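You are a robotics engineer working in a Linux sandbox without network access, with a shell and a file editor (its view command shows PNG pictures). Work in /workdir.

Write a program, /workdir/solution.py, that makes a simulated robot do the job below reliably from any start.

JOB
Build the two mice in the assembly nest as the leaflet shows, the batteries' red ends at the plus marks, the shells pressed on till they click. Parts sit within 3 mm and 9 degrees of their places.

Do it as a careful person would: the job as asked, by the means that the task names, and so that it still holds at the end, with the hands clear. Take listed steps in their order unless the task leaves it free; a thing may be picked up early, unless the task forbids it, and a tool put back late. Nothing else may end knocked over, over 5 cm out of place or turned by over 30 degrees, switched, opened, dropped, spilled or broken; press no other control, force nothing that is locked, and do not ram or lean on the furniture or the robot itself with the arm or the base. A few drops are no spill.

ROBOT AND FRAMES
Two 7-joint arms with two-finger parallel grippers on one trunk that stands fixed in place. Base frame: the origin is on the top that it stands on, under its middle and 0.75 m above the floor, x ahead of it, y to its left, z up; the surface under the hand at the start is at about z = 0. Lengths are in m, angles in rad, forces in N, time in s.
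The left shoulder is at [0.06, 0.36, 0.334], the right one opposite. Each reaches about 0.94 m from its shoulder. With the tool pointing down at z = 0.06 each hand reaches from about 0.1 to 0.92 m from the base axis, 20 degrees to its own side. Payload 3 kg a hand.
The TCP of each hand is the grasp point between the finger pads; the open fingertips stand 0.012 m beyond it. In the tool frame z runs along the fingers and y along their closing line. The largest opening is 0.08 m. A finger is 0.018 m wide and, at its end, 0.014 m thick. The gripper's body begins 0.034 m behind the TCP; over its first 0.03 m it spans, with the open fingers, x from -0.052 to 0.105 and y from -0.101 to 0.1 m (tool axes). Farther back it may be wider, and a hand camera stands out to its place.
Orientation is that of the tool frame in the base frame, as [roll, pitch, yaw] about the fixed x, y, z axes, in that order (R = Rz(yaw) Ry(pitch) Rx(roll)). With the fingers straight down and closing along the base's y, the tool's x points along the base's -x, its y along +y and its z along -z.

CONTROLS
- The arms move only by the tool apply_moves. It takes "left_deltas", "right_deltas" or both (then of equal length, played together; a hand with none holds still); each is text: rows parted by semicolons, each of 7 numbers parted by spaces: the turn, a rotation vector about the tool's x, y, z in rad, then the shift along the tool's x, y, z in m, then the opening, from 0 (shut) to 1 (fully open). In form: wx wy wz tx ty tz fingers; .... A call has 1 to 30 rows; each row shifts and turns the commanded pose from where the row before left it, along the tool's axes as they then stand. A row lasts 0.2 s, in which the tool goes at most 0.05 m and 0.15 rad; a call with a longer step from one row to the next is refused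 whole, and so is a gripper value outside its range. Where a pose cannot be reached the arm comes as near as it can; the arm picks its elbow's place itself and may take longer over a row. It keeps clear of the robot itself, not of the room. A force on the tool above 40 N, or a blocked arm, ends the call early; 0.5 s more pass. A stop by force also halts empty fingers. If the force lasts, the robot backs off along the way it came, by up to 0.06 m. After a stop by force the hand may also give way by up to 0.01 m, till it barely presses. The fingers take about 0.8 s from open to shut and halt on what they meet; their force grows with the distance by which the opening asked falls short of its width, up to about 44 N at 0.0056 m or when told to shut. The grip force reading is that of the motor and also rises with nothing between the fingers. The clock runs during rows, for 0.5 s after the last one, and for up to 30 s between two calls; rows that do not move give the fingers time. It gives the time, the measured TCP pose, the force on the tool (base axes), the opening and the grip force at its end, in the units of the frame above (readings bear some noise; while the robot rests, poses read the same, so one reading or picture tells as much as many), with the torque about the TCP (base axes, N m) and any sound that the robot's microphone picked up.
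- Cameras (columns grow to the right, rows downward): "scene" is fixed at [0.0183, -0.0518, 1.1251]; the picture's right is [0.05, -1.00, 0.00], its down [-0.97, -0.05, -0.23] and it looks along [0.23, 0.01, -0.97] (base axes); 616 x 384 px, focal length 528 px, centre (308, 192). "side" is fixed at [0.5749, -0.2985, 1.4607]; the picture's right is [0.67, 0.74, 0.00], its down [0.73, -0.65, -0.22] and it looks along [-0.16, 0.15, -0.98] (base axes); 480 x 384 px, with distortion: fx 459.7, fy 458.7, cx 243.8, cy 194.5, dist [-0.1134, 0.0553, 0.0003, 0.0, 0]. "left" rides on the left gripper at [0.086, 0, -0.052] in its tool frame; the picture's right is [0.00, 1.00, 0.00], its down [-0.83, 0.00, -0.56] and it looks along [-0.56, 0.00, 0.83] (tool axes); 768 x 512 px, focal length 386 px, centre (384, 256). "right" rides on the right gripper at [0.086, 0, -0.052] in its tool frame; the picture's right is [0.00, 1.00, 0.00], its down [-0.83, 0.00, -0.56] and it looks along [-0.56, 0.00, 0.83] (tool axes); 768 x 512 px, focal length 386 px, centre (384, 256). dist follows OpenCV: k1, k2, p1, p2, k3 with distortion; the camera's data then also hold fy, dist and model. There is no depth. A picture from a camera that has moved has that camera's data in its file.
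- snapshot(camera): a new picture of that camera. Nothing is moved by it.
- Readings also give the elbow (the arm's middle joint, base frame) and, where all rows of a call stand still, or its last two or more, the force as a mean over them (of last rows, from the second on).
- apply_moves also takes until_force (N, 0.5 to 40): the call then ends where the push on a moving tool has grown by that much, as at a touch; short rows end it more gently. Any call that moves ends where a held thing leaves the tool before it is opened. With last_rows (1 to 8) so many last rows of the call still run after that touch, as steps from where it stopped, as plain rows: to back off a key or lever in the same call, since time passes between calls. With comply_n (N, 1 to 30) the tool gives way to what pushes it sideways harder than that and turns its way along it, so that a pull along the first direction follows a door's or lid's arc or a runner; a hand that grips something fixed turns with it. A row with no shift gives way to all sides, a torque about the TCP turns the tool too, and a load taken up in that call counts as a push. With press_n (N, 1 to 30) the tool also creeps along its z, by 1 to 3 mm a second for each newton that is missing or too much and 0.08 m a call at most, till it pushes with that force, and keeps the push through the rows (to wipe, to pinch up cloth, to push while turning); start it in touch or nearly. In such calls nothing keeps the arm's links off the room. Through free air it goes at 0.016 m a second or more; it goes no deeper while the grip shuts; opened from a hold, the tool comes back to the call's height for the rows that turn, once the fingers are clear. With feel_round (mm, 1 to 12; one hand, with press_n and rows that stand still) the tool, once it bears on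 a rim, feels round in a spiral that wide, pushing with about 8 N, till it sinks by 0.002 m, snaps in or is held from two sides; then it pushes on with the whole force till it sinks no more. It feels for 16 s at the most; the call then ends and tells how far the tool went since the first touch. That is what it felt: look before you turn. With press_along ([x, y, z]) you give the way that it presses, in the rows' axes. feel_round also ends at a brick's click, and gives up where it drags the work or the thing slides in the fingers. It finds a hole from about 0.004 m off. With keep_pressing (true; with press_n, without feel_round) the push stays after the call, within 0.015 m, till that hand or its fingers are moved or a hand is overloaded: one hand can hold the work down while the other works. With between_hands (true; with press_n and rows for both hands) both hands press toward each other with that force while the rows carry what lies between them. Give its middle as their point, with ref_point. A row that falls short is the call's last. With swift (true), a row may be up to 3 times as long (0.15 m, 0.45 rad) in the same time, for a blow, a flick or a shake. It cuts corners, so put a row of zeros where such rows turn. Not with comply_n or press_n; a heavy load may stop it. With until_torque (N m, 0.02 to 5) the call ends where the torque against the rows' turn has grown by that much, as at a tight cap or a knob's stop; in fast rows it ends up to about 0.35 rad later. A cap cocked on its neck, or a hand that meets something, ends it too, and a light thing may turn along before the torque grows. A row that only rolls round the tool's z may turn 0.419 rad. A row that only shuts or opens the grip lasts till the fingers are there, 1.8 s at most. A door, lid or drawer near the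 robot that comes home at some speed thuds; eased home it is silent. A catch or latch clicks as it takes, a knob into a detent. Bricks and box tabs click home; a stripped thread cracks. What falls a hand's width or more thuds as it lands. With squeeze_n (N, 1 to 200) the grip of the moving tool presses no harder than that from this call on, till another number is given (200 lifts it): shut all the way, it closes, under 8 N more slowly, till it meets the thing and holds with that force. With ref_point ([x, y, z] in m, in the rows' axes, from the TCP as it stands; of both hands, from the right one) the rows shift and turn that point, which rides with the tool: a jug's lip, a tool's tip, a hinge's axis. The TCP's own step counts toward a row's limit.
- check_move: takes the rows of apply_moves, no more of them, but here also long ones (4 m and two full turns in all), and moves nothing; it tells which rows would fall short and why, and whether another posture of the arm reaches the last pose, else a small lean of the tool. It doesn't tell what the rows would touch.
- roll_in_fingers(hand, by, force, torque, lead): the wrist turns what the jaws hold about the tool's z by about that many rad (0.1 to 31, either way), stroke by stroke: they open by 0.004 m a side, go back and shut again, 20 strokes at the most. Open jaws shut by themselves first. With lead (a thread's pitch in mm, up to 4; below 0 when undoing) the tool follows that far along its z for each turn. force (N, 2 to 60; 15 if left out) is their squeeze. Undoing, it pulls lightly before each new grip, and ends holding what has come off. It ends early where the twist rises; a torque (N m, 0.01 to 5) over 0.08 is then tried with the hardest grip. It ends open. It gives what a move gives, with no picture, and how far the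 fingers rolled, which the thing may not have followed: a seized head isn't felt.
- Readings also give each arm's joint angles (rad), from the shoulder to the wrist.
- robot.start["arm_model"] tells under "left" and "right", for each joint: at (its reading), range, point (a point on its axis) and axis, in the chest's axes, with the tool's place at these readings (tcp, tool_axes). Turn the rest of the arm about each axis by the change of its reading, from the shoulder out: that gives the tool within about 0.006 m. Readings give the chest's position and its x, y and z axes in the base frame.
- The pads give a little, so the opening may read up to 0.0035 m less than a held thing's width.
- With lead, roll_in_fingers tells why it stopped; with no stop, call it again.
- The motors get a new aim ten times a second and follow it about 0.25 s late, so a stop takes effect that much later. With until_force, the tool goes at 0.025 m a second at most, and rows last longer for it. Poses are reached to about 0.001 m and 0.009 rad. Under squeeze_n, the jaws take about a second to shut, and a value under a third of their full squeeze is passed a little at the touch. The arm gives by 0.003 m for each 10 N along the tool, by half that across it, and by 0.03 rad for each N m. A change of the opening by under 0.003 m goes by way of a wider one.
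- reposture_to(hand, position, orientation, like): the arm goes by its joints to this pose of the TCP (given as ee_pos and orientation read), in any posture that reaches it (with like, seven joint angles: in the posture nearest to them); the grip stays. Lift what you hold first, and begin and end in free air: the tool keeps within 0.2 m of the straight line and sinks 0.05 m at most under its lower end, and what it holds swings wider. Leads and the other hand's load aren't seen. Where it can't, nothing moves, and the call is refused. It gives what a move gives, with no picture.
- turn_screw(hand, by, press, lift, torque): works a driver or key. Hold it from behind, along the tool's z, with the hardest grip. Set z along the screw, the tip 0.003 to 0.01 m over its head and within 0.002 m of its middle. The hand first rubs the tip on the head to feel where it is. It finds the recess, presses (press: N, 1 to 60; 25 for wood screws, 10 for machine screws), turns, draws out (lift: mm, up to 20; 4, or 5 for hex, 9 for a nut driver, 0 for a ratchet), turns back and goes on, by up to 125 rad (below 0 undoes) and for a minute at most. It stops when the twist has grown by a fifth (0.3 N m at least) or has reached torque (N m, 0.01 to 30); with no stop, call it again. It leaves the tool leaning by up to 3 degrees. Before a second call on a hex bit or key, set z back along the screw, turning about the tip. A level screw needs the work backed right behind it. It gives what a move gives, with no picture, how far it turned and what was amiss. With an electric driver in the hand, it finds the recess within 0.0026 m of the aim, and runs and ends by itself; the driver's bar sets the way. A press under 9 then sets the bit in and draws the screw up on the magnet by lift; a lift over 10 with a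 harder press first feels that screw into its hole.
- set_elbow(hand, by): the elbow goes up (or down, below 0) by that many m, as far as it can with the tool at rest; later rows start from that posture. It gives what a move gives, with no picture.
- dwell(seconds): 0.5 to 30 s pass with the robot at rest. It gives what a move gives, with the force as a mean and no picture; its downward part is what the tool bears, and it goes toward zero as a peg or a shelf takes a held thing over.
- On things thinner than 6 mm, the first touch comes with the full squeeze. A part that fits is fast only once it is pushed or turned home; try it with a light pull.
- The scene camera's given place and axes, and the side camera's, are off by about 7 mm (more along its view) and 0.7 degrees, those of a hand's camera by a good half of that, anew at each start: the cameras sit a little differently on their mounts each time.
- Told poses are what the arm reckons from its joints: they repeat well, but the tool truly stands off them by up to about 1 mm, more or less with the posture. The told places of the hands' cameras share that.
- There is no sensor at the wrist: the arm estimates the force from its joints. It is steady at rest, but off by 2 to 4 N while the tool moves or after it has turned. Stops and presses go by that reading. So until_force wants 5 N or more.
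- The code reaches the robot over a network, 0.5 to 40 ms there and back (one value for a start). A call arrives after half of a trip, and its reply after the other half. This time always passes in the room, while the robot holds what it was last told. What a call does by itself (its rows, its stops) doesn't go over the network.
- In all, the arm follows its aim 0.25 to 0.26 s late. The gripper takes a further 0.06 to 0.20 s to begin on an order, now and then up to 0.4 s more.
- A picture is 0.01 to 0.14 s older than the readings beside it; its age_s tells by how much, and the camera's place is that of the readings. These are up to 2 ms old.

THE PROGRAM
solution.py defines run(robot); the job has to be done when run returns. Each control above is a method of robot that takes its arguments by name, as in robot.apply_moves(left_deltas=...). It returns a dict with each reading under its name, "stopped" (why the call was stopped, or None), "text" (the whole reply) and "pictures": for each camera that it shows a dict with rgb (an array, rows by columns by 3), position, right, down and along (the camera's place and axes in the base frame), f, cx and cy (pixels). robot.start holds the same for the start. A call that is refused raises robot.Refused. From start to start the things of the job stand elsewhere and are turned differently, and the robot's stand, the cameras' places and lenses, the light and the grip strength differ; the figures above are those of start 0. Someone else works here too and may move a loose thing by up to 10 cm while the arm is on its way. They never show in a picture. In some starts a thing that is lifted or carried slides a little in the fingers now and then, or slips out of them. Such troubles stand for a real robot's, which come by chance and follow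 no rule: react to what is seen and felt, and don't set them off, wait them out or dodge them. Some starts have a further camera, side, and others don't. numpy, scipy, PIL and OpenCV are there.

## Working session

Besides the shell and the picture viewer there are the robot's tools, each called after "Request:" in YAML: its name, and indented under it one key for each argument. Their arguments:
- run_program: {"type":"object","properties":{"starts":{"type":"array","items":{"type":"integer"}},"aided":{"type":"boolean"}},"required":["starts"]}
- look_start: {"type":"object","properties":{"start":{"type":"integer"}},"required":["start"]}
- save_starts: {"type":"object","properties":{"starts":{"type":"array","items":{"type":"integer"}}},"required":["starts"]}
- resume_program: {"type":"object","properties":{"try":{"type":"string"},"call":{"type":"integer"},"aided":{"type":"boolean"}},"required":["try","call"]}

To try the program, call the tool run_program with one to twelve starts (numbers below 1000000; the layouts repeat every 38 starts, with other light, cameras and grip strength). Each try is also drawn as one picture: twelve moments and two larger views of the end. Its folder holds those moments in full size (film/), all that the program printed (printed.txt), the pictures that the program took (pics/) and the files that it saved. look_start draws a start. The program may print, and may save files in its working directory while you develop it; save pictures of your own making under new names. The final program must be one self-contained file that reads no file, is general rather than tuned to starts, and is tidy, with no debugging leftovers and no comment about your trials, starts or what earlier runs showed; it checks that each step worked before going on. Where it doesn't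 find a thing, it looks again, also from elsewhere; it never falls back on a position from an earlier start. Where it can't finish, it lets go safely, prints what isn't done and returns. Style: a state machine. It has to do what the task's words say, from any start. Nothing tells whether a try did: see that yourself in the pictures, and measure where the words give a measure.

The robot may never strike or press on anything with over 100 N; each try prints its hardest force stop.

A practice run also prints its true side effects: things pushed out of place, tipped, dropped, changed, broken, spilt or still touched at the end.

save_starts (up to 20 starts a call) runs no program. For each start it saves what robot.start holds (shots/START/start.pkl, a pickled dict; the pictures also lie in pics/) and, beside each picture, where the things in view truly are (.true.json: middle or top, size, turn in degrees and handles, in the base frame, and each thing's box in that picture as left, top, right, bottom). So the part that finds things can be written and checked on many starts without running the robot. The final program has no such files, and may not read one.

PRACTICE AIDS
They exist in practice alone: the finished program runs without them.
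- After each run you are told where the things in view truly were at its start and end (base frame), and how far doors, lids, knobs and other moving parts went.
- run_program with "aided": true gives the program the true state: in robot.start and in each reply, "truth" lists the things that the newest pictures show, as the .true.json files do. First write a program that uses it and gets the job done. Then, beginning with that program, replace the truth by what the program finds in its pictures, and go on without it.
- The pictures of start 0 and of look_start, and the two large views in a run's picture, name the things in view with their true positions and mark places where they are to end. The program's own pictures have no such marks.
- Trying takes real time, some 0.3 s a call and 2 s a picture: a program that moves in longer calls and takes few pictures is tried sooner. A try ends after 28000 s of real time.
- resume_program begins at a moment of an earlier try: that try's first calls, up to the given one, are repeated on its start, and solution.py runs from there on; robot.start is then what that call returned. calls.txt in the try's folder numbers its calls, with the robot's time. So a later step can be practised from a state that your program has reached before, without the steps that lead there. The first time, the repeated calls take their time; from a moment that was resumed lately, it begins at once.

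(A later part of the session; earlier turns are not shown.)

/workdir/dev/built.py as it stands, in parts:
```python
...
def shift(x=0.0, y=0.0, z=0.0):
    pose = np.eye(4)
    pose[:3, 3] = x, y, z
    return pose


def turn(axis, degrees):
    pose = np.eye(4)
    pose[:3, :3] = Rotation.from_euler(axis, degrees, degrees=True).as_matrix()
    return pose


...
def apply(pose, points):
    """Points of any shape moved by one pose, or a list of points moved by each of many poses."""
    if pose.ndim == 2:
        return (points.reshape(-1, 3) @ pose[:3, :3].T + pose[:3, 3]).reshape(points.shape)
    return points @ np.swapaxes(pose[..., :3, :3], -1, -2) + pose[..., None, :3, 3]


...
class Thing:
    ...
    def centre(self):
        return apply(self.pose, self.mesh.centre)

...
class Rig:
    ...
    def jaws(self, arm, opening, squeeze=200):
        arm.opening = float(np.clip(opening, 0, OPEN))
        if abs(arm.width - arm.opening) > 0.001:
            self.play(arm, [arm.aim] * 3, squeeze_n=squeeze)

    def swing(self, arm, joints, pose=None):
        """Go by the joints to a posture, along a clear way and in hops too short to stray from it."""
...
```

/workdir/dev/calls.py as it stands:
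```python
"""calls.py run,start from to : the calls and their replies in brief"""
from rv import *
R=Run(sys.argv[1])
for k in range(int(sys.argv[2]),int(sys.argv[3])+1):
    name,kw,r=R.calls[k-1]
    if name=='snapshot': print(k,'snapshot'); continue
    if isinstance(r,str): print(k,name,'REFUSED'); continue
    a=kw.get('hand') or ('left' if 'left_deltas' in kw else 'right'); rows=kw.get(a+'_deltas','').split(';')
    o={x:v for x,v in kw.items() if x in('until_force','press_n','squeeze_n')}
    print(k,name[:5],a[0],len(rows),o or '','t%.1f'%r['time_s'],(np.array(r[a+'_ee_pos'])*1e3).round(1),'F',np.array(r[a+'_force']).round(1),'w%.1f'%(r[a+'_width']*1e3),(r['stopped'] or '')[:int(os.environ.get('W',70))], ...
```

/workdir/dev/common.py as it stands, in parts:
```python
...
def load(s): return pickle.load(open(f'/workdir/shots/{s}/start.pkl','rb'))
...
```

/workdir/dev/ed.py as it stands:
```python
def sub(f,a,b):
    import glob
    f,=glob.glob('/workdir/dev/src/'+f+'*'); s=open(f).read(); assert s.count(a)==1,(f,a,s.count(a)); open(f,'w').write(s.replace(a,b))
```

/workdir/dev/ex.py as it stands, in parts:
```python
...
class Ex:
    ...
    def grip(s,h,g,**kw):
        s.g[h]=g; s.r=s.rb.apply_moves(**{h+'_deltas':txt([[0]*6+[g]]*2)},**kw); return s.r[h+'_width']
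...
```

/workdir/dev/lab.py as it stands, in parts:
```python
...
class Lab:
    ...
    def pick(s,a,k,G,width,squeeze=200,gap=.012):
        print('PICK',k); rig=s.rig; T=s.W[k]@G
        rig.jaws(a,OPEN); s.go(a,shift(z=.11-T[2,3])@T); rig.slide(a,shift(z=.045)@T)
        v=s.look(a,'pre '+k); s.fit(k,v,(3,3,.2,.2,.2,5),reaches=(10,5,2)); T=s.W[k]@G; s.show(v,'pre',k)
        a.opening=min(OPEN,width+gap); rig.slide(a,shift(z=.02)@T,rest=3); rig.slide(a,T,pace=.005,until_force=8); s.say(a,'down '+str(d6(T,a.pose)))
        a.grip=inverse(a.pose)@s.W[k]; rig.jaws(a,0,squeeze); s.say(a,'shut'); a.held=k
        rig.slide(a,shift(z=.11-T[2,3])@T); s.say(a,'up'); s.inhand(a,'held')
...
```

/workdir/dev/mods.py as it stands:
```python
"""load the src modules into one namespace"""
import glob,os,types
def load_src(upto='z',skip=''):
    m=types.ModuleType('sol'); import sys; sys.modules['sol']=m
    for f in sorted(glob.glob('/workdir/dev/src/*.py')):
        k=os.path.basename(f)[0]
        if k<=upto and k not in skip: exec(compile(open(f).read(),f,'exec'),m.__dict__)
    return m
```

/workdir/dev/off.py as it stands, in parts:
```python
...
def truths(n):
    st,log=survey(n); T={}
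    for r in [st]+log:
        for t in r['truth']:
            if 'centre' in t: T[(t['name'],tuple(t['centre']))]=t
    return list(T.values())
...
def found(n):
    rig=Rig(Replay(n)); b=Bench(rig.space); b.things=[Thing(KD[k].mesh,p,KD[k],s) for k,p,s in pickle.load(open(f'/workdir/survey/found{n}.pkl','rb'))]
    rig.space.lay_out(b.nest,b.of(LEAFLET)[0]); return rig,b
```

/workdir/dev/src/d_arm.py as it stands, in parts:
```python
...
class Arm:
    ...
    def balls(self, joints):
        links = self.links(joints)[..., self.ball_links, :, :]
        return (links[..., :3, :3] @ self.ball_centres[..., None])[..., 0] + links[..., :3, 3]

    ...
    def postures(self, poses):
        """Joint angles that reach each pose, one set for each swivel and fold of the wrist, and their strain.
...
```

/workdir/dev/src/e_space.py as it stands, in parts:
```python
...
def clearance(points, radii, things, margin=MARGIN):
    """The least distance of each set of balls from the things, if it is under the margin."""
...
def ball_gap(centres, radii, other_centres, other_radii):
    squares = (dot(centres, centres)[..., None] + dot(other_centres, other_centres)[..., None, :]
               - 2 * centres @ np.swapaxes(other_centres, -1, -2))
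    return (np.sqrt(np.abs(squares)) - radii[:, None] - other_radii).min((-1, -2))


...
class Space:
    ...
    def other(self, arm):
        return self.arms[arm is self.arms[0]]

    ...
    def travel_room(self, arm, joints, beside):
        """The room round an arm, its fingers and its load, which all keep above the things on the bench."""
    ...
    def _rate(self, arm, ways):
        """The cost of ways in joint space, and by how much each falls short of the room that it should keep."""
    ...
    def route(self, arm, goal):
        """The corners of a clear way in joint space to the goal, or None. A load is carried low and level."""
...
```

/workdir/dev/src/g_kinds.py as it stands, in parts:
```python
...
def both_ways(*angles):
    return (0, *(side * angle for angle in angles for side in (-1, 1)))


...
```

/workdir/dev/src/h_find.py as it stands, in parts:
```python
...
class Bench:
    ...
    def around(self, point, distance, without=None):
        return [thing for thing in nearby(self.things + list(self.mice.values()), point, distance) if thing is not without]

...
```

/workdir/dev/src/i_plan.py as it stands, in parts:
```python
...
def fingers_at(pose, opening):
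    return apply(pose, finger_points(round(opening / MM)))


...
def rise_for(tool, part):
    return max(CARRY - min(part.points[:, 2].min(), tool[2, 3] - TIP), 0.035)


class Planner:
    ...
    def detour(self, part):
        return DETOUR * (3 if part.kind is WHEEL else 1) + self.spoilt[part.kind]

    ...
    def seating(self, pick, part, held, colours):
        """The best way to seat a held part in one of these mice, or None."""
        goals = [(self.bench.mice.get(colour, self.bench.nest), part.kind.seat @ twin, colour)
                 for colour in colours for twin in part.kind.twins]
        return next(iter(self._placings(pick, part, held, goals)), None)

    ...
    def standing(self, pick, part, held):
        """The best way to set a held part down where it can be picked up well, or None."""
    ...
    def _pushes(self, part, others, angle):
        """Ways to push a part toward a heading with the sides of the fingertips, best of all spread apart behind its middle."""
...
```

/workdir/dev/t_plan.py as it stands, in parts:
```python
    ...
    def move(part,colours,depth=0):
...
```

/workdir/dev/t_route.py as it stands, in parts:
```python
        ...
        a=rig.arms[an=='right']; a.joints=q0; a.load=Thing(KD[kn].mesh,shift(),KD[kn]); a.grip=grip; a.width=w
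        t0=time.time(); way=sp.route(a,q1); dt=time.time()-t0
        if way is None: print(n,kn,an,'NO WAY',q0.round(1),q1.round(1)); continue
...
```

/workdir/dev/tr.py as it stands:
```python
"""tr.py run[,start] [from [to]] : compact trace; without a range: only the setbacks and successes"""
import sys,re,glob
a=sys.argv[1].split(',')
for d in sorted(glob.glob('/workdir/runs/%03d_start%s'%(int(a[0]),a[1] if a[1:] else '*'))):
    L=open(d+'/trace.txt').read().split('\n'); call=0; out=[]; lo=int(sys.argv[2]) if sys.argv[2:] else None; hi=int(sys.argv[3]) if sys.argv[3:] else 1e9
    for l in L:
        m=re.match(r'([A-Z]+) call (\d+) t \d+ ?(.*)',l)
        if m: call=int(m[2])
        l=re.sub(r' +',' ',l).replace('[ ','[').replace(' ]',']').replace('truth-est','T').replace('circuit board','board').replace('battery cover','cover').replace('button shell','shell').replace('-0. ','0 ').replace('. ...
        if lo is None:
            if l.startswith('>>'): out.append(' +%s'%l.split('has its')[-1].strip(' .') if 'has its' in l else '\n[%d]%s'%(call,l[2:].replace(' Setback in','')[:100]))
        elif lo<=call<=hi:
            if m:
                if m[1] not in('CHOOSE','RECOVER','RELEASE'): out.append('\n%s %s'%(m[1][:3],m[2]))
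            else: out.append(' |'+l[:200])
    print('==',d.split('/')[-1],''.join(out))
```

```bash
cd /workdir/dev; python tr.py 26,21 245 330 | cut -c1-330; python calls.py 26,21 254 258 | cut -c1-400; python t_refuse.py 26 | grep -v start33 | cut -c1-230 | head -30
```

```text
== 026_start21 
CHE 245 | refit blue base [1.4 -0.6 -0.5 -0.2 -0.3 0.2] 0.42 pic 50 T [-0.4 0.2 -9.8] tilt 0/0 | refit battery [-0.1 0.1 0 0.3 0 0.5] 0.45 pic 50 T [-0.2 0.3 -0] tilt 4/0 |>> The blue mouse has its battery.
EXA 248 | found battery 1.44; receiver 1.29 pic 51
PLA 252 | pick left grip 187 cost 5.6 total 13.6 gap 12 [158.3 -298.4 5.1] ['white'] [0.4 1.1 1 2.2 0.1 -0.3 1.9] T [0.7 0.4 -0.1] tilt 0/0
GRA 252 | REFUSED reposture_to left [173 -281 86] it found no way there; nothing moved |>> Setback in GRASP: the left arm was stopped: it fell short
EXA 257 | found battery 1.55; receiver 1.54 pic 52
PLA 263 | pick left grip 189 cost 6.3 total 16.6 gap 12 [159.4 -297.9 5.1] ['white'] [1.1 0.6 0.3 1.9 2.5 0.3 0.3] T [-0.4 -0.1 -0.1] tilt 0/0
GRA 263 | REFUSED reposture_to left [173 -280 86] it found no way there; nothing moved |>> Setback in GRASP: the left arm was stopped: it fell short
EXA 269 | found battery 1.57; receiver 1.52 pic 53
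PLA 275 | pick right grip 187 cost 5.6 total 15.1 gap 12 [158.7 -297.5 5] ['white'] [-0.8 0.6 1.4 2.9 -0.8 1.4 0.4] T [0.3 -0.5 -0] tilt 0/0
GRA 275 | REFUSED reposture_to right [173 -280 86] it found no way there; nothing moved |>> Setback in GRASP: the right arm was stopped: it fell short
EXA 279 | found battery 1.57; receiver 1.55 pic 54
PLA 281 | pick left grip 187 cost 5.6 total 15.8 gap 12 [158.6 -297.8 5] ['white'] [0.4 1.1 1 2.2 0.1 -0.3 1.9] T [0.4 -0.2 -0] tilt 0/0
GRA 281 | REFUSED reposture_to left [173 -280 86] it found no way there; nothing moved | refit battery [-0.8 0.3 -0.1 0 0 -0] 0.85 pic 55 T [0 0.5 0.1] tilt 0/0 |>> Setback in GRASP: the left arm was stopped: it fell short
EXA 293 | found battery 1.58; receiver 1.55 pic 56
PLA 300 | pick right grip 187 cost 5.6 total 17.2 gap 12 [159 -297.7 5.1] ['white'] [-0.8 0.6 1.4 2.9 -0.8 1.4 0.4] T [0 -0.3 -0.1] tilt 0/0
GRA 300 | REFUSED reposture_to right [174 -280 86] it found no way there; nothing moved |>> Setback in GRASP: the right arm was stopped: it fell short
EXA 302 | found battery 1.56; receiver 1.57 pic 57
PLA 304 | pick left grip 187 cost 5.6 total 17.9 gap 12 [158.7 -297.9 5.1] ['white'] [0.4 1.1 1 2.2 0.1 -0.3 1.9] T [0.3 -0.1 -0.1] tilt 0/0
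GRA 304 | REFUSED reposture_to left [173 -280 86] it found no way there; nothing moved | refit battery [-0.6 0.1 -0.1 0 0 0] 0.82 pic 58 T [-0.1 0.4 0] tilt 0/0 |>> Setback in GRASP: the fingers met something 2 mm above the battery
EXA 318 | found battery 1.58 pic 59
PLA 322 | pick left grip 189 cost 6.3 total 18.6 gap 12 [158.9 -298.7 5] ['white'] [1.1 0.6 0.3 1.9 2.5 0.3 0.3] T [0.1 0.7 0] tilt 0/0
GRA 322 | REFUSED reposture_to left [173 -281 86] it found no way there; nothing moved |>> Setback in GRASP: the left arm was stopped: it fell short
EXA 326 | found battery 1.57; receiver 1.51 pic 60
254 repos l 1  t418.5 [ 247.3 -330.6  230.5] F [ 1.2 -1.   1.2] w79.8   
255 repos l 1  t420.3 [ 288.5 -368.   312.8] F [ 2.1 -2.9  0.7] w79.8   
256 reposture_to REFUSED
257 apply l 16  t423.6 [ 185.4 -289.    98.7] F [ 3.4 -3.9 -0.8] w79.8   
258 repos l 1  t427.8 [ 410.7 -190.7  178.2] F [ 2.  -3.9  0.6] w79.8   
026_start10 561 l [ 0.  -0.4 -0.3  2.3 -0.2  0.2 -1.7] [ 0.1 -1.  -0.6  2.3 -0.3  0.  -2.6] to [327. 676. 829.] lean 80 leaf 200 oth 466 self 181 wr 929 spare 0.62 it found no way there; no
026_start17 41 l [ 0.8  0.   0.1  2.8  0.1 -0.1 -0.7] [ 0.6  0.1 -0.   2.7 -0.   0.3 -0.2] to [401. 139.  85.] lean 179 leaf 82 oth 313 self 119 wr 534 spare 0.35 it found no way there; no
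026_start17 188 l [ 0.9  0.8  0.4  1.4 -0.3  0.9 -0.1] [ 1.2  0.8  0.2  1.5 -0.2  0.9 -1.4] to [ 236. -334.   98.] lean 180 leaf 130 oth 51 self 216 wr 200 spare 0.92 it found no way there; no
026_start20 265 r [ 1.3  0.2 -1.5  2.6  0.4  1.2 -1.1] [ 1.1 -0.1 -1.6  2.3  0.3  1.3 -1.5] to [ 475. -516.  257.] lean 148 leaf 66 oth 475 self 161 wr 856 spare 0.78 it found no way there; no
026_start21 235 l [-0.3  0.4 -0.   2.3  0.   0.5  0.5] [-0.4 -0.2  0.   2.5  0.1 -0.3 -0.1] to [592. 602. 475.] lean 113 leaf 129 oth 469 self 155 wr 931 spare 0.28 it found no way there; no
026_start21 256 l [0.3 0.9 1.2 1.8 0.5 0.3 1.3] [ 0.4  1.1  1.   2.2  0.1 -0.3  1.9] to [ 173. -281.   86.] lean 129 leaf 200 oth 41 self 184 wr 286 spare 0.19 it found no way there; no
026_start21 268 l [0.7 0.2 0.2 1.9 1.7 0.8 0.2] [1.1 0.6 0.3 1.9 2.5 0.3 0.3] to [ 173. -280.   86.] lean 129 leaf 200 oth 40 self 175 wr 222 spare 0.35 it found no way there; no
026_start21 278 r [-0.5  0.2  1.1  2.8 -0.4  1.4  0. ] [-0.8  0.6  1.4  2.9 -0.8  1.4  0.4] to [ 173. -280.   86.] lean 129 leaf 200 oth 338 self 18 wr 586 spare 0.14 it found no way there; no
026_start21 287 l [0.4 0.7 0.7 1.6 0.1 0.3 0.8] [ 0.4  1.1  1.   2.2  0.1 -0.3  1.9] to [ 173. -280.   86.] lean 129 leaf 127 oth 41 self 184 wr 323 spare 0.19 it found no way there; no
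026_start21 301 r [-0.4  0.   0.9  2.8  0.   1.3  0. ] [-0.8  0.6  1.4  2.9 -0.8  1.4  0.4] to [ 174. -280.   86.] lean 129 leaf 192 oth 338 self 19 wr 586 spare 0.14 it found no way there; no
026_start21 311 l [ 0.3  0.6  0.9  2.1  0.2 -0.3  1.5] [ 0.4  1.1  1.   2.2  0.1 -0.3  1.9] to [ 173. -280.   86.] lean 129 leaf 195 oth 41 self 184 wr 325 spare 0.19 it found no way there; no
026_start21 325 l [ 0.5  0.3  0.7  2.   1.9 -0.1  0.3] [1.1 0.6 0.3 1.9 2.5 0.3 0.3] to [ 173. -281.   86.] lean 129 leaf 193 oth 39 self 172 wr 221 spare 0.35 it found no way there; no
026_start21 333 r [-0.4  0.   0.9  2.8  0.   1.3  0. ] [-0.8  0.6  1.4  2.9 -0.8  1.4  0.4] to [ 173. -280.   86.] lean 129 leaf 192 oth 339 self 18 wr 587 spare 0.14 it found no way there; no
026_start21 342 l [ 0.3  0.5  0.7  2.2 -0.   0.3  1.7] [ 0.4  1.1  1.   2.2  0.1 -0.3  1.9] to [ 173. -280.   86.] lean 129 leaf 192 oth 41 self 184 wr 326 spare 0.19 it found no way there; no
026_start28 169 l [ 1.2  0.8  0.   1.4  0.3  0.9 -0.6] [ 1.3  0.7 -0.   1.7 -0.   0.8 -0.9] to [ 216. -304.   94.] lean 180 leaf 174 oth 39 self 208 wr 199 spare 1.02 it found no way there; no
026_start32 304 l [ 0.5  0.2  0.3  1.6 -0.1  0.8 -1. ] [ 1.2  0.7  0.2  1.6 -0.2  0.8 -1. ] to [ 235. -311.   95.] lean 180 leaf 115 oth 60 self 211 wr 214 spare 0.98 it found no way there; no
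026_start32 628 l [0.3 0.7 1.  2.3 0.  0.4 1.6] [0.3 1.1 1.  2.  0.  0.7 1.3] to [ 124. -229.   86.] lean 130 leaf 200 oth 45 self 181 wr 323 spare 0.67 it found no way there; no
026_start32 632 l [0.3 0.7 1.  2.2 0.  0.4 1.6] [0.3 1.1 1.  2.  0.  0.7 1.3] to [ 124. -229.   86.] lean 129 leaf 200 oth 45 self 181 wr 322 spare 0.66 it found no way there; no
026_start32 636 l [0.3 0.7 1.  2.2 0.  0.4 1.6] [0.3 1.1 1.  2.  0.  0.7 1.3] to [ 124. -229.   86.] lean 129 leaf 200 oth 46 self 181 wr 323 spare 0.66 it found no way there; no
026_start32 640 l [0.3 0.7 1.  2.2 0.1 0.4 1.6] [0.3 1.1 1.  2.  0.  0.7 1.3] to [ 124. -229.   86.] lean 129 leaf 200 oth 45 self 181 wr 322 spare 0.66 it found no way there; no
026_start32 654 l [0.2 0.4 0.9 1.9 0.1 0.9 1. ] [0.3 1.1 1.  2.  0.  0.7 1.3] to [ 124. -229.   86.] lean 130 leaf 200 oth 46 self 196 wr 323 spare 0.67 it found no way there; no
026_start32 667 l [ 0.2  0.7  0.9  1.8 -0.1  0.9  1.1] [0.3 1.1 1.  2.  0.  0.7 1.3] to [ 124. -228.   86.] lean 130 leaf 147 oth 46 self 196 wr 323 spare 0.67 it found no way there; no
026_start32 683 l [0.4 0.6 0.8 2.  0.1 0.9 1.1] [0.3 1.1 1.  2.  0.  0.7 1.3] to [ 124. -229.   86.] lean 130 leaf 200 oth 46 self 195 wr 324 spare 0.67 it found no way there; no
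026_start32 702 l [0.1 0.7 0.8 1.6 0.1 1.5 0.7] [0.3 1.1 1.  2.  0.  0.7 1.3] to [ 124. -229.   86.] lean 130 leaf 74 oth 46 self 197 wr 324 spare 0.67 it found no way there; no
026_start34 133 r [ 1.1  0.4 -1.5  2.9 -0.1  0.7 -0.8] [ 0.8 -0.  -1.6  2.3 -0.1  1.1 -0.1] to [ 375. -687.  235.] lean 164 leaf 183 oth 456 self 76 wr 866 spare 0.75 it found no way there; no
026_start34 216 l [ 0.9  0.4  0.2  2.  -0.1  0.4 -0.7] [ 1.3  0.8  0.   1.6 -0.   0.8 -1.8] to [ 227. -323.   98.] lean 180 leaf 191 oth 39 self 201 wr 193 spare 0.97 it found no way there; no
026_start34 359 l [-0.3 -0.8  1.8  2.8  2.2  0.  -3.1] [-0.3 -0.9  2.4  2.7  2.6 -0.2 -3.6] to [203. 150.  86.] lean 132 leaf 200 oth 275 self 46 wr 457 spare 0.09 it found no way there; no
026_start34 368 l [-0.4 -0.7  2.5  2.9  2.  -0.3 -2.9] [-0.7 -0.2  2.1  2.6  1.6 -0.2 -3.1] to [280. -32. 166.] lean 149 leaf 200 oth 197 self 13 wr 381 spare 0.42 it found no way there; no
```

```bash
cd /workdir/dev; python calls.py 26,21 287 293 | cut -c1-200;  python calls.py 26,21 311 318 | cut -c1-200; python calls.py 26,21 342 356 | cut -c1-200; python tr.py 26,21 336 360 | cut -c1-300; python - <<'EOF'
from rv import *
start,calls=pickle.load(open('/workdir/runs/026_start21/rec.pkl','rb'))
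for k in (257,269,279,288,289,292,293,312,313,315,316,343,344,346,347):
    n,kw,r=calls[k-1]
    if isinstance(r,str) or n=='snapshot': continue
    an='right' if any('right' in x for x in kw) or kw.get('hand')=='right' else 'left'
    P=shift(*r[an+'_ee_pos']); P[:3,:3]=Rotation.from_euler('xyz',r[an+'_orientation']).as_matrix()
    F=fingers_at(P,r[an+'_width']); rr=np.hypot(F[:,0]-.06,F[:,1]+.36); B=apply(P,HAND_BALLS[:,:3]); rb=np.hypot(B[:,0]-.06,B[:,1]+.36)-HAND_BALLS[:,3]
    print(k,an,(P[:3,3]*1e3).round(),'finger r %.0f z %.0f'%(rr.min()*1e3,F[rr.argmin(),2]*1e3),'ball r %.0f z %.0f'%(rb.min()*1e3,B[rb.argmin(),2]*1e3),HAND_BALLS[rb.argmin()],r.get('stopped'),[l for l in r['text'].split('\n') if 'short' in l or 'near' in l][:1])
EOF
```

```text
287 reposture_to REFUSED
288 apply l 17  t481.2 [ 175.  -281.2   86.8] F [ 2.  -3.5 -2.2] w79.8   
289 apply l 4 {'until_force': 10} t483.2 [ 175.8 -281.    60. ] F [ 0.6 -0.2  2.1] w79.8   
290 snapshot
291 apply l 5 {'until_force': 10} t484.5 [ 175.8 -280.9   59.9] F [0.1 0.1 0. ] w28.5   
292 apply l 4  t485.8 [ 175.3 -281.    84. ] F [-0.7 -0.3 -0.5] w28.5   
293 apply l 3 {'squeeze_n': 200} t487.5 [ 175.3 -281.    84. ] F [-1.1 -0.3 -0.4] w79.5   
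311 reposture_to REFUSED
312 apply l 16  t523.9 [ 175.1 -280.1   87.4] F [-0.3  0.3 -0.4] w79.5   
313 apply l 4 {'until_force': 10} t525.9 [ 175.3 -280.3   60.1] F [ 0.3  0.1 -0.7] w79.5   
314 snapshot
315 apply l 5 {'until_force': 10} t528.0 [ 175.5 -280.5   43.8] F [-1.3 -0.6 -0.3] w28.5   
316 apply l 10 {'until_force': 7} t530.5 [ 175.9 -280.6   16.3] F [0.5 0.8 2.1] w28.5   
317 apply l 6  t532.2 [ 175.8 -281.    85.3] F [ 0.1  0.1 -0.8] w28.5   
318 apply l 3 {'squeeze_n': 200} t533.8 [ 175.8 -281.    85.2] F [ 0.   0.1 -0.7] w79.8   
342 reposture_to REFUSED
343 apply l 12  t581.4 [ 174.5 -280.2   86.8] F [1.2 0.8 0.7] w79.8   
344 apply l 4 {'until_force': 10} t583.4 [ 175.3 -280.    59.4] F [-0.7 -1.1  0. ] w79.8   
345 snapshot
346 apply l 5 {'until_force': 10} t585.5 [ 175.2 -280.3   42.4] F [-0.1  0.3 -0.2] w29.3   
347 apply l 10 {'until_force': 7} t588.0 [ 174.9 -280.3   15.2] F [0.3 1.1 3.1] w29.3   
348 apply l 3 {'squeeze_n': 25} t589.9 [ 175.3 -280.1   15.2] F [-0.9 -0.6  4.7] w9.5   
349 apply l 6  t592.4 [ 174.7 -280.1   86.6] F [ 0.   1.1 -0.8] w9.5   
350 snapshot
351 repos l 1  t594.7 [ 227.3 -231.7  129.5] F [0.2 1.3 0.2] w9.5   
352 repos l 1  t596.7 [ 287.4 -163.6  193.4] F [-1.2  1.1  3.1] w9.5   
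353 repos l 1  t598.6 [ 474.3 -121.6  339.4] F [ 1.1 -0.2  2.2] w9.5   
354 repos l 1  t600.4 [511.6 -75.4 550. ] F [0.4 1.7 3.3] w9.5   
355 repos l 1  t602.0 [ 325.9 -119.5  252.5] F [-1.5  2.7  0.5] w9.2   
356 repos l 1  t603.5 [200.3  25.3  93.6] F [-4.1  3.2 -2.1] w9.2   
== 026_start21 
PLA 336 | pick left grip 187 cost 5.6 total 19.9 gap 12 [158.7 -297.9 4.9] ['white'] [0.4 1.1 1 2.2 0.1 -0.3 1.9] T [0.3 -0.1 0.1] tilt 0/0
GRA 336 | REFUSED reposture_to left [173 -280 86] it found no way there; nothing moved | refit battery [-0.6 0.2 -0.1 0 0 -0] 0.84 pic 62 T [0 0.5 0.2] tilt 0/0
INS 349 | grip [-0.8 -1 0.8] [-0.5 -9.9 -6.1] moved 1.5 score 0.56 w 9.5 pic 63 T [-1.2 -1.9 -4.2] tilt 15/10 | put None cost 0.7 [200.3 25.8 21.7] [1.6 0.4 -0.3 2.3 -0.1 1.3 -0.3]
ALI 350 | grip [-0.9 0.7 3.8] [-0.5 -7.4 4.1] moved 4.0 score 0.83 w 9.2 pic 64 T [-0.6 0.2 -1.1] tilt 18/19 |>> Setback in ALIGN: the battery has shifted in the fingers
INS 359 | grip [-0.2 0 0.2] [0 0 -0] moved 0.3 score 0.86 w 9.2 pic 65 T [0.3 -0.2 -0.9] tilt 18/20 | put None cost 1.3 [200.1 21.7 21.6] [1.6 0.5 -0.3 2.2 -0.1 1.5 -0.3]
ALI 360 | grip [-0.1 0 0.1] [0 0.2 0.2] moved 0.2 score 0.86 w 9.2 pic 66 T [-0.5 0.5 0.1] tilt 10/12
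257 left [ 185. -289.   99.] finger r 107 z 97 ball r 115 z 206 [ 0.09  0.01 -0.07  0.02] None ["left hand out of reach, approached as far as the arm can: row 14 (row 14: the arm would meet the robot's body; short by 0.018 m and 0.017 rad)"]
269 left [ 198. -288.  111.] finger r 106 z 107 ball r 119 z 139 [ 0.    0.08 -0.06  0.03] None ["left hand out of reach, approached as far as the arm can: row 16 (row 16: the arm would meet the robot's body; short by 0.014 m and 0.035 rad)"]
279 right [ 196. -307.  101.] finger r 108 z 106 ball r 137 z 208 [ 0.09  0.01 -0.07  0.02] None ["right hand out of reach, approached as far as the arm can: row 3 (row 3: the arm would meet the robot's body; short by 0.008 m and 0.035 rad)"]
288 left [ 175. -281.   87.] finger r 106 z 86 ball r 112 z 194 [ 0.09  0.01 -0.07  0.02] None []
289 left [ 176. -281.   60.] finger r 107 z 59 ball r 113 z 168 [ 0.09  0.01 -0.07  0.02] None []
292 left [ 175. -281.   84.] finger r 115 z 83 ball r 112 z 192 [ 0.09  0.01 -0.07  0.02] None []
293 left [ 175. -281.   84.] finger r 106 z 83 ball r 112 z 192 [ 0.09  0.01 -0.07  0.02] None []
312 left [ 175. -280.   87.] finger r 107 z 86 ball r 112 z 195 [ 0.09  0.01 -0.07  0.02] None []
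313 left [ 175. -280.   60.] finger r 107 z 59 ball r 112 z 168 [ 0.09  0.01 -0.07  0.02] None []
315 left [ 176. -280.   44.] finger r 115 z 43 ball r 112 z 151 [ 0.09  0.01 -0.07  0.02] None []
316 left [ 176. -281.   16.] finger r 115 z 15 ball r 113 z 124 [ 0.09  0.01 -0.07  0.02] None []
343 left [ 174. -280.   87.] finger r 107 z 86 ball r 112 z 194 [ 0.09  0.01 -0.07  0.02] None []
344 left [ 175. -280.   59.] finger r 107 z 58 ball r 112 z 167 [ 0.09  0.01 -0.07  0.02] None []
346 left [ 175. -280.   42.] finger r 115 z 42 ball r 112 z 150 [ 0.09  0.01 -0.07  0.02] None []
347 left [ 175. -280.   15.] finger r 115 z 14 ball r 112 z 123 [ 0.09  0.01 -0.07  0.02] None []
```

```bash
cd /workdir/dev; export OMP_NUM_THREADS=1; cat > e1.py <<'EOF'
from ed import sub
sub('a_','import functools\n','import copy\nimport functools\n')
sub('e_','return self.arms[arm is self.arms[0]]','return self.arms[arm.name == "left"]')
sub('e_','clearance(points, 0.01, self.fixed + self.tall)])','clearance(points, 0.01, self.fixed + self.tall + self.berths)])')
sub('e_','def _rate(self, arm, ways):','def _rate(self, arm, ways, beside):')
sub('e_','room = self.travel_room(arm, path, self.other(arm).joints)','room = self.travel_room(arm, path, beside)')
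sub('e_','def route(self, arm, goal):','def route(self, arm, goal, beside):')
sub('e_','self._rate(arm, ways)','self._rate(arm, ways, beside)')
sub('f_','self.space.route(arm, joints)','self.space.route(arm, joints, self.space.other(arm).joints)')
sub('i_','''        self.spoilt = Counter()     # what has gone wrong with this step so far, as extra cost
''','''        self.spoilt = Counter()     # what has gone wrong with this step so far, as extra cost
        self.missed = []            # the reaches of this step that an arm didn't get to
''')
sub('i_','''            writhing = 0 if start is None else np.abs(joints[:, 0] - start) @ WRITHING
            cost = np.where(smooth, strain.max(1) + writhing, np.inf)
''','''            writhing = 0 if start is None else np.abs(joints[:, 0] - start) @ WRITHING
            missed = sum(np.abs(joints[:, 0] - reach.joints).max(-1) < 0.4 for reach in self.missed if reach.arm is arm)
            cost = np.where(smooth, strain.max(1) + writhing + 2 * missed, np.inf)
''')
sub('i_','''options += [(pick.cost + seating.cost + FUSSY * pick.grip.cost, pick, True)] if seating else []
                options.append((pick.cost + self.detour(part), pick, False))''','''options += [(pick.cost + seating.cost + FUSSY * pick.grip.cost, pick, seating)] if seating else []
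                options.append((pick.cost + self.detour(part), pick, None))''')
sub('i_','''                total, pick, direct = options.pop(0)
                if direct or self.standing(pick, part, pick.grip.held):
                    return replace(pick, cost=total)
        return None
''','''                total, pick, put = options.pop(0)
                put = put or self.standing(pick, part, pick.grip.held)
                if put and self._passable(pick, part, put):
                    return replace(pick, cost=total)
        return None

    def _passable(self, pick, part, put):
        """Whether there are ways for the arm to get to a part and to carry it on."""
        arm, beside = copy.copy(pick.arm), self.space.other(pick.arm).rest
        arm.joints, arm.load, arm.grip, arm.width = pick.joints, part, pick.grip.held, pick.grip.width
        if self.space.route(arm, put.joints, beside) is None:
            return False
        arm.load = None
        return self.space.route(arm, arm.rest, beside) is not None
''')
sub('j_','''        rig.jaws(arm, reach.gap)
        rig.swing(arm, reach.joints, reach.raised)
''','''        rig.jaws(arm, reach.gap)
        self.travel(reach)
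''')
sub('j_','''    def touch_down(self''','''    def travel(self, reach):
        self.planner.missed.append(reach)
        self.rig.swing(reach.arm, reach.joints, reach.raised)
        self.planner.missed.pop()

    def touch_down(self''')
sub('j_','''        rig.jaws(arm, OPEN)
        rig.swing(arm, pick.joints, pick.raised)
        rig.move(arm, shift(z=min(0.045, pick.rise)) @ pick.pose, until_force=10)
''','''        hover, opening = shift(z=min(0.045, pick.rise)) @ pick.pose, min(pick.grip.span + pick.gap, OPEN)
        cramped = clearance(fingers_at(hover, OPEN), 0, self.space.fixed + self.space.tall + self.space.berths) < 0.012
        rig.jaws(arm, opening if cramped else OPEN)
        self.travel(pick)
        rig.move(arm, hover, until_force=10)
''')
sub('j_','arm.opening = min(pick.grip.span + pick.gap, OPEN)','arm.opening = opening')
sub('j_','rig.jaws(arm, pick.grip.span + pick.gap)','rig.jaws(arm, opening)')
sub('j_','''        self.planner.spoilt[arm, put.colour] += 1
        rig.swing(arm, put.joints, put.raised)
        self.planner.spoilt[arm, put.colour] -= 1
''','''        self.travel(put)
''')
sub('j_','''        self.planner.spoilt.clear()
''','''        self.planner.spoilt.clear()
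        self.planner.missed.clear()
''')
sub('j_','''            self.bench.ghosts.clear()
            arm.load = None
''','''            self.bench.ghosts.clear()
            self.planner.missed.clear()
            arm.load = None
''')
sub('i_',' + self.spoilt[arm, colour]\n            if np.isfinite(cost) and fall','\n            if np.isfinite(cost) and fall')
sub('i_','rise_for(pose, shell), self.spoilt[arm, colour], 0.012','rise_for(pose, shell), 0, 0.012')
EOF
python e1.py; sed -i 's/sp.route(a,q1)/sp.route(a,q1,sp.other(a).rest)/' t_route.py; grep -n "spoilt" src/* | cut -c1-170
python - <<'EOF'
from off import *
rig,b=found(33); p=[t for t in b.of(BOARD) if t.centre[1]>.3][0]; print(p.centre)
EOF
python t_why.py 33,.176,.399
```

```text
src/i_plan.py:71:        self.spoilt = Counter()     # what has gone wrong with this step so far, as extra cost
src/i_plan.py:105:                reaches += [Reach(arm, pose, rise_for(pose, part), cost + grip.cost + self.spoilt[arm, grip], gap, grip=grip)
src/i_plan.py:137:        return DETOUR * (3 if part.kind is WHEEL else 1) + self.spoilt[part.kind]
src/i_plan.py:258:            reaches += [Reach(arm, pose, rise_for(pose, part), cost + costs[k] + self.spoilt[arm, angle], gap, push=push)
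src/j_job.py:84:        _, joints, pose, arm = min(ways, key=lambda way: way[0] + self.planner.spoilt[way[3]])
src/j_job.py:86:        self.planner.spoilt[arm] += 1
src/j_job.py:88:        self.planner.spoilt[arm] -= 1
src/j_job.py:198:        self.planner.spoilt[arm, round(np.arctan2(*reach.push[1::-1, 3]) / DEG) % 360] += 2
src/j_job.py:232:        self.planner.spoilt[arm, pick.grip] += 2
src/j_job.py:233:        self.planner.spoilt[arm] += 0.5
src/j_job.py:245:            self.planner.spoilt[arm, pick.grip] -= 1.5
src/j_job.py:264:        self.planner.spoilt[arm, pick.grip] -= 1.5
src/j_job.py:265:        self.planner.spoilt[arm] -= 0.5
src/j_job.py:355:        self.planner.spoilt[part.kind] += 3
src/j_job.py:411:        self.planner.spoilt.clear()
[0.18 0.4  0.01]
33 circuit board [175.5 399.1   8.5] lean 0
   left cost 4.8 w10 tilt 50 cam 0.8 f 2.4 {'things': 1, 'berth': -10, 'self': -6}
   right cost 1.2 w15 tilt 38 cam -0.6 f inf {'table': 3, 'things': -9, 'berth': -12, 'other': -7}
   right cost 3.2 w15 tilt 38 cam -0.6 f inf {'table': 3, 'things': -21, 'berth': -21, 'other': -14}
   left cost 2.8 w10 tilt 50 cam 0.8 f inf {'things': 4, 'berth': -13, 'self': -23}
```

```bash
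cd /workdir/dev; export OMP_NUM_THREADS=1; V=1 python t_plan.py 33; python t_stuck.py 33,.176,.399; python - <<'EOF'
from off import *
for t in truths(33):
    if 'board' in t['name'] or 'holder' in t['name']: print(t['name'],t['centre'],t.get('yaw'),t.get('tilt'))
EOF
```

```text
33 36s nest ~bat:l g1.5 c7.5 blubas:r g0.0 c0.2 ~whibas:l g1.4 c8.2 whibas:l g0.0 c0.8 cirboa:l g0.0 c0.7 STUCK circuit board at [0.18 0.4  0.01]
33 circuit board [0.18 0.4  0.01] r [0.12, 0.77] fingers ok 1 {'left': (1, -9.8), 'right': (0, None)}
circuit board [0.178, 0.399, 0.009] 65.0 0
circuit board [0.139, -0.091, 0.009] -70.0 0
parts holder [0.28, 0.385, 0.014] -90.0 0
parts holder [0.215, -0.103, 0.014] -77.0 0
```

View /workdir/v/a.png

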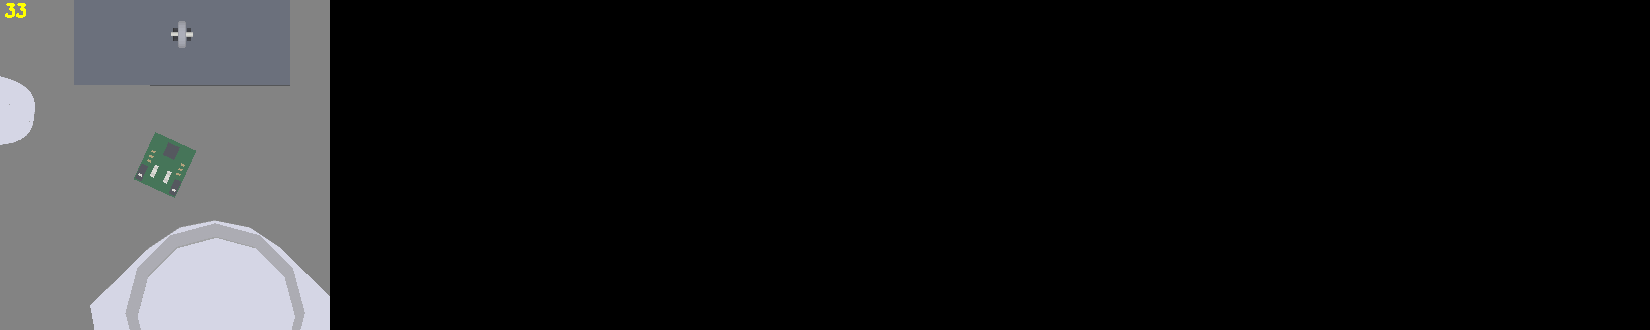

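```bash
cd /workdir/dev; export OMP_NUM_THREADS=1; cat > /tmp/t.py <<'EOF'
import sys; sys.path.insert(0,'/workdir/dev')
from off import *
rig,b=found(33); P=Planner(rig.space,b); part=[t for t in b.of(BOARD) if t.centre[1]>.3][0]
b.things=[t for t in b.things if t.kind not in BASES.values()]
others = b.around(part.centre, 0.3, part)
walls, points = P.space.fixed + P.space.tall, part.points + 2 * MM * UP
start = clearance(points, 0, others + walls, 0.003); print(start)
for angle in range(0,360,20):
    way = turn("z", angle)[:3, 0] * SHOVE
    c=clearance(points + np.array([0.33, 0.67, 1.2])[:, None, None] * way, 0, others + walls).min()
    r=P._pushes(part,others,angle) if c>=start else None
    print(angle,round(c*1e3,1),r and (len(r),round(r[0].cost,1),r[0].arm.name,(r[0].pose[:3,3]*1e3).round(),r[0].pose[:3,2]))
EOF
python /tmp/t.py
```

```text
0.003
0 -5.5 None
20 -5.5 None
40 -5.5 None
60 4.0 []
80 23.1 []
100 25.0 []
120 22.6 []
140 6.2 []
160 -8.6 None
180 -19.0 None
200 -19.0 None
220 -19.0 None
240 -8.3 None
260 12.0 []
280 22.8 []
300 -2.4 None
320 -5.5 None
340 -5.5 None
```

```bash
cd /workdir/dev; export OMP_NUM_THREADS=1; cat > e1.py <<'EOF'
from ed import sub
sub('g_','TILTS = both_ways(16, 32, 42, 50)','TILTS = both_ways(14, 24, 32, 42, 50)')
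EOF
python e1.py; python /tmp/t.py | grep -v None; cat x_lab.py; cat x_probe4.py | head -50
```

```text
0.003
60 4.0 []
80 23.1 []
100 25.0 []
120 22.6 []
140 6.2 []
260 12.0 []
280 22.8 []
import built as S, numpy as np, pickle, time, re
from built import *
KD={k.name:k for tier in SEARCH_ORDER for k in tier}
def setup(robot,n):
    job=Job(robot); b=job.bench; b.things=[Thing(KD[k].mesh,p,KD[k],s) for k,p,s in pickle.load(open(f'/workdir/survey/found{n}.pkl','rb'))]
    job.space.lay_out(b.nest,b.of(LEAFLET)[0])
    for a in job.rig.arms: job.rig.move(a,shift(z=max(.38-a.pose[2,3],0))@a.aim,pace=.04,rest=0)
    for a in job.rig.arms: job.rig.look(a)
    return job
from x_lab import *
def run(robot):
    job=setup(robot,10); rig,sp,b=job.rig,job.space,job.bench; L,R=rig.arms; rng=np.random.default_rng(0); f=open('log.txt','w'); out=[]
    def log(*a): print(*a,file=f,flush=True)
    for A,angs in ((L,(0.,.7,1.3)),(R,(-1.57,))):
      rig.park(sp.other(A)); rig.jaws(A,0); c=R.shoulder*(1,1,0)
      for ang in angs:
        for tilt,cam in ((50,1),(62,1),(33,0),(55,0)):
            d=np.array([np.cos(ang),np.sin(ang),0]); Rr=turn('z',np.degrees(ang))@turn('y',tilt)@turn('z',0 if cam else 180)@DOWN
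            P0=shift(*(c+d*.16+(0,0,.15)))@Rr; W=rig.ways_to(A,[P0],0)
            if not W: log('no way',ang,tilt); continue
            try: rig.swing(A,W[0][1],P0)
            except Setback as e: log(e); continue
            res=[]
            for z in (.014,.035):
              for op in (0,.7):
                P1=shift(*(c+d*.16+(0,0,z)))@Rr; P=shift(*(c+d*.08+(0,0,z)))@Rr
                rows='; '.join(' '.join('%.5f'%v for v in (*s[3:],*s[:3],op)) for s in (step_of(inverse(A.aim)@P1),step_of(inverse(P1)@P)))
                txt=robot.check_move(**{A.name+'_deltas':rows})['text']; m=re.findall(r'row (\d): ([^;]*); short by ([\d.]+)',txt)
                res.append('z%.0f op%.1f %s'%(z*1e3,op,[(k,w[-9:],80+round(float(v)*1e3)) for k,w,v in m]))
                if z>.02: break
            log(A.name,ang,tilt,cam,'; '.join(res))
    rig.park(R)
    for tilt in (52,58,66,75):
        for _ in range(3000):
            A=rig.arms[rng.integers(2)]
            P=shift(rng.uniform(.1,.55),rng.uniform(-.5,.4),0)@turn('z',rng.uniform(0,360))@turn('y',tilt)@DOWN
            P[2,3]-=min((apply(P,HAND_BALLS[:,:3])[:,2]-HAND_BALLS[:,3]).min(),apply(P,finger_points(0))[:,2].min())
            lo,hi=shift(z=-.012)@P,shift(z=.08)@P
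            if clearance(apply(lo,HAND_BALLS[:,:3]),HAND_BALLS[:,3],b.things)<.004 or clearance(apply(lo,finger_points(0)),0,b.things)<.01: continue
            J,st=A.postures(np.array([lo,hi])); k=st.max(0).argmin()
            if st[:,k].max()<4 and np.abs(J[0,k]-J[1,k]).max()<.5 and sp.body_room(A,J[:,k],b.things,sp.other(A).rest).min()>.004 and (A.balls(J[0,k])[3:17,2]-A.radii[3:17]).min()>.0: break
        else: log('none',tilt); continue
        rig.park(sp.other(A))
        try: rig.swing(A,J[1,k],hi)
        except Setback as e: log(e); continue
        rig.move(A,shift(z=.015)@P); hit=not rig.slide(A,shift(z=-.018)@P,pace=.002,rest=0,until_force=6)
        log(tilt,A.name,'model z %.1f'%(P[2,3]*1e3),'touch z %.1f'%(A.pose[2,3]*1e3),hit,P[:2,3].round(2),st[:,k].max()); rig.move(A,hi)
```

```bash
cd /workdir/dev; export OMP_NUM_THREADS=1; cat > /tmp/t2.py <<'EOF'
import sys; sys.path.insert(0,'/workdir/dev')
from off import *
rig,b=found(33); P=Planner(rig.space,b); part=[t for t in b.of(BOARD) if t.centre[1]>.3][0]; sp=rig.space
b.things=[t for t in b.things if t.kind not in BASES.values()]
others = b.around(part.centre, 0.3, part)
def why(sp,a,q,others):
    b=a.balls(q); r=a.radii; L=a.ball_links; o=sp.other(a); out,far,root=L>1,L>3,L<=1
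    return dict(table=clearance(b[:,out],r[out],[TABLE]).min(),fix=clearance(b[:,out],r[out],sp.fixed).min(),tall=clearance(b[:,out],r[out],sp.tall).min(),things=clearance(b[:,out],r[out],others).min(),berth=clearance(b[:,far],r[far],sp.berths).min(),other=ball_gap(b,r,o.balls(o.rest),o.radii).min()-SHY_OF_OTHER,self=ball_gap(b[:,far],r[far],b[:,root],r[root]).min()-SHY_OF_SELF)
def posed(reaches,things,start=None):
    res=[]
    for r in reaches:
        j,s=r.arm.postures(np.array(r.stations))
        for k in np.flatnonzero(np.isfinite(s).all(0)):
            w=why(sp,r.arm,j[:,k],others); res.append((min(w.values()),r,w))
    res.sort(key=lambda t:-t[0]); print(len(reaches),len(res))
    for m,r,w in res[:3]: print('  ',r.arm.name,(r.pose[:3,3]*1e3).round(),r.pose[:3,2],{k:round(float(v)*1e3) for k,v in w.items() if v<.008})
    return []
P._posed=posed
for angle in (80,100,120,260,280): print(angle); P._pushes(part,others,angle)
EOF
python /tmp/t2.py
```

```text
80
66 100
   left [187. 361.  17.] [-0.78  0.   -0.63] {'table': 6, 'things': -6, 'berth': 4}
   left [187. 361.  17.] [-0.78  0.   -0.63] {'table': 6, 'things': -6, 'berth': 4}
   left [187. 361.  17.] [-0.78  0.   -0.63] {'table': 6, 'things': -6, 'berth': 4}
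100
80 71
   left [197. 371.  17.] [-0.26 -0.18 -0.95] {'things': 6, 'berth': -3}
   left [197. 371.  17.] [-0.26 -0.18 -0.95] {'things': 6, 'berth': -3}
   left [197. 366.  15.] [-0.24 -0.04 -0.97] {'things': 5, 'berth': -5}
120
80 29
   left [206. 382.  17.] [-0.5  -0.47 -0.73] {'things': 3, 'berth': -1}
   left [206. 379.  17.] [-0.18 -0.26 -0.95] {'berth': -2}
   left [206. 379.  17.] [-0.18 -0.26 -0.95] {'berth': -2}
260
70 138
   right [196. 422.  19.] [-0.44  0.33 -0.83] {'table': 7, 'things': -4, 'berth': -2}
   right [196. 422.  19.] [-0.44  0.33 -0.83] {'table': 7, 'things': -4, 'berth': -5, 'other': 5}
   left [199. 428.  15.] [-0.75  0.13 -0.64] {'table': 6, 'things': -6, 'berth': 0}
280
80 69
   left [187. 427.  17.] [-0.3   0.08 -0.95] {'things': 5, 'berth': 2}
   left [187. 427.  17.] [-0.3   0.08 -0.95] {'things': 5, 'berth': 2}
   right [188. 433.  15.] [-0.63  0.23 -0.74] {'things': -4, 'berth': -4}
```

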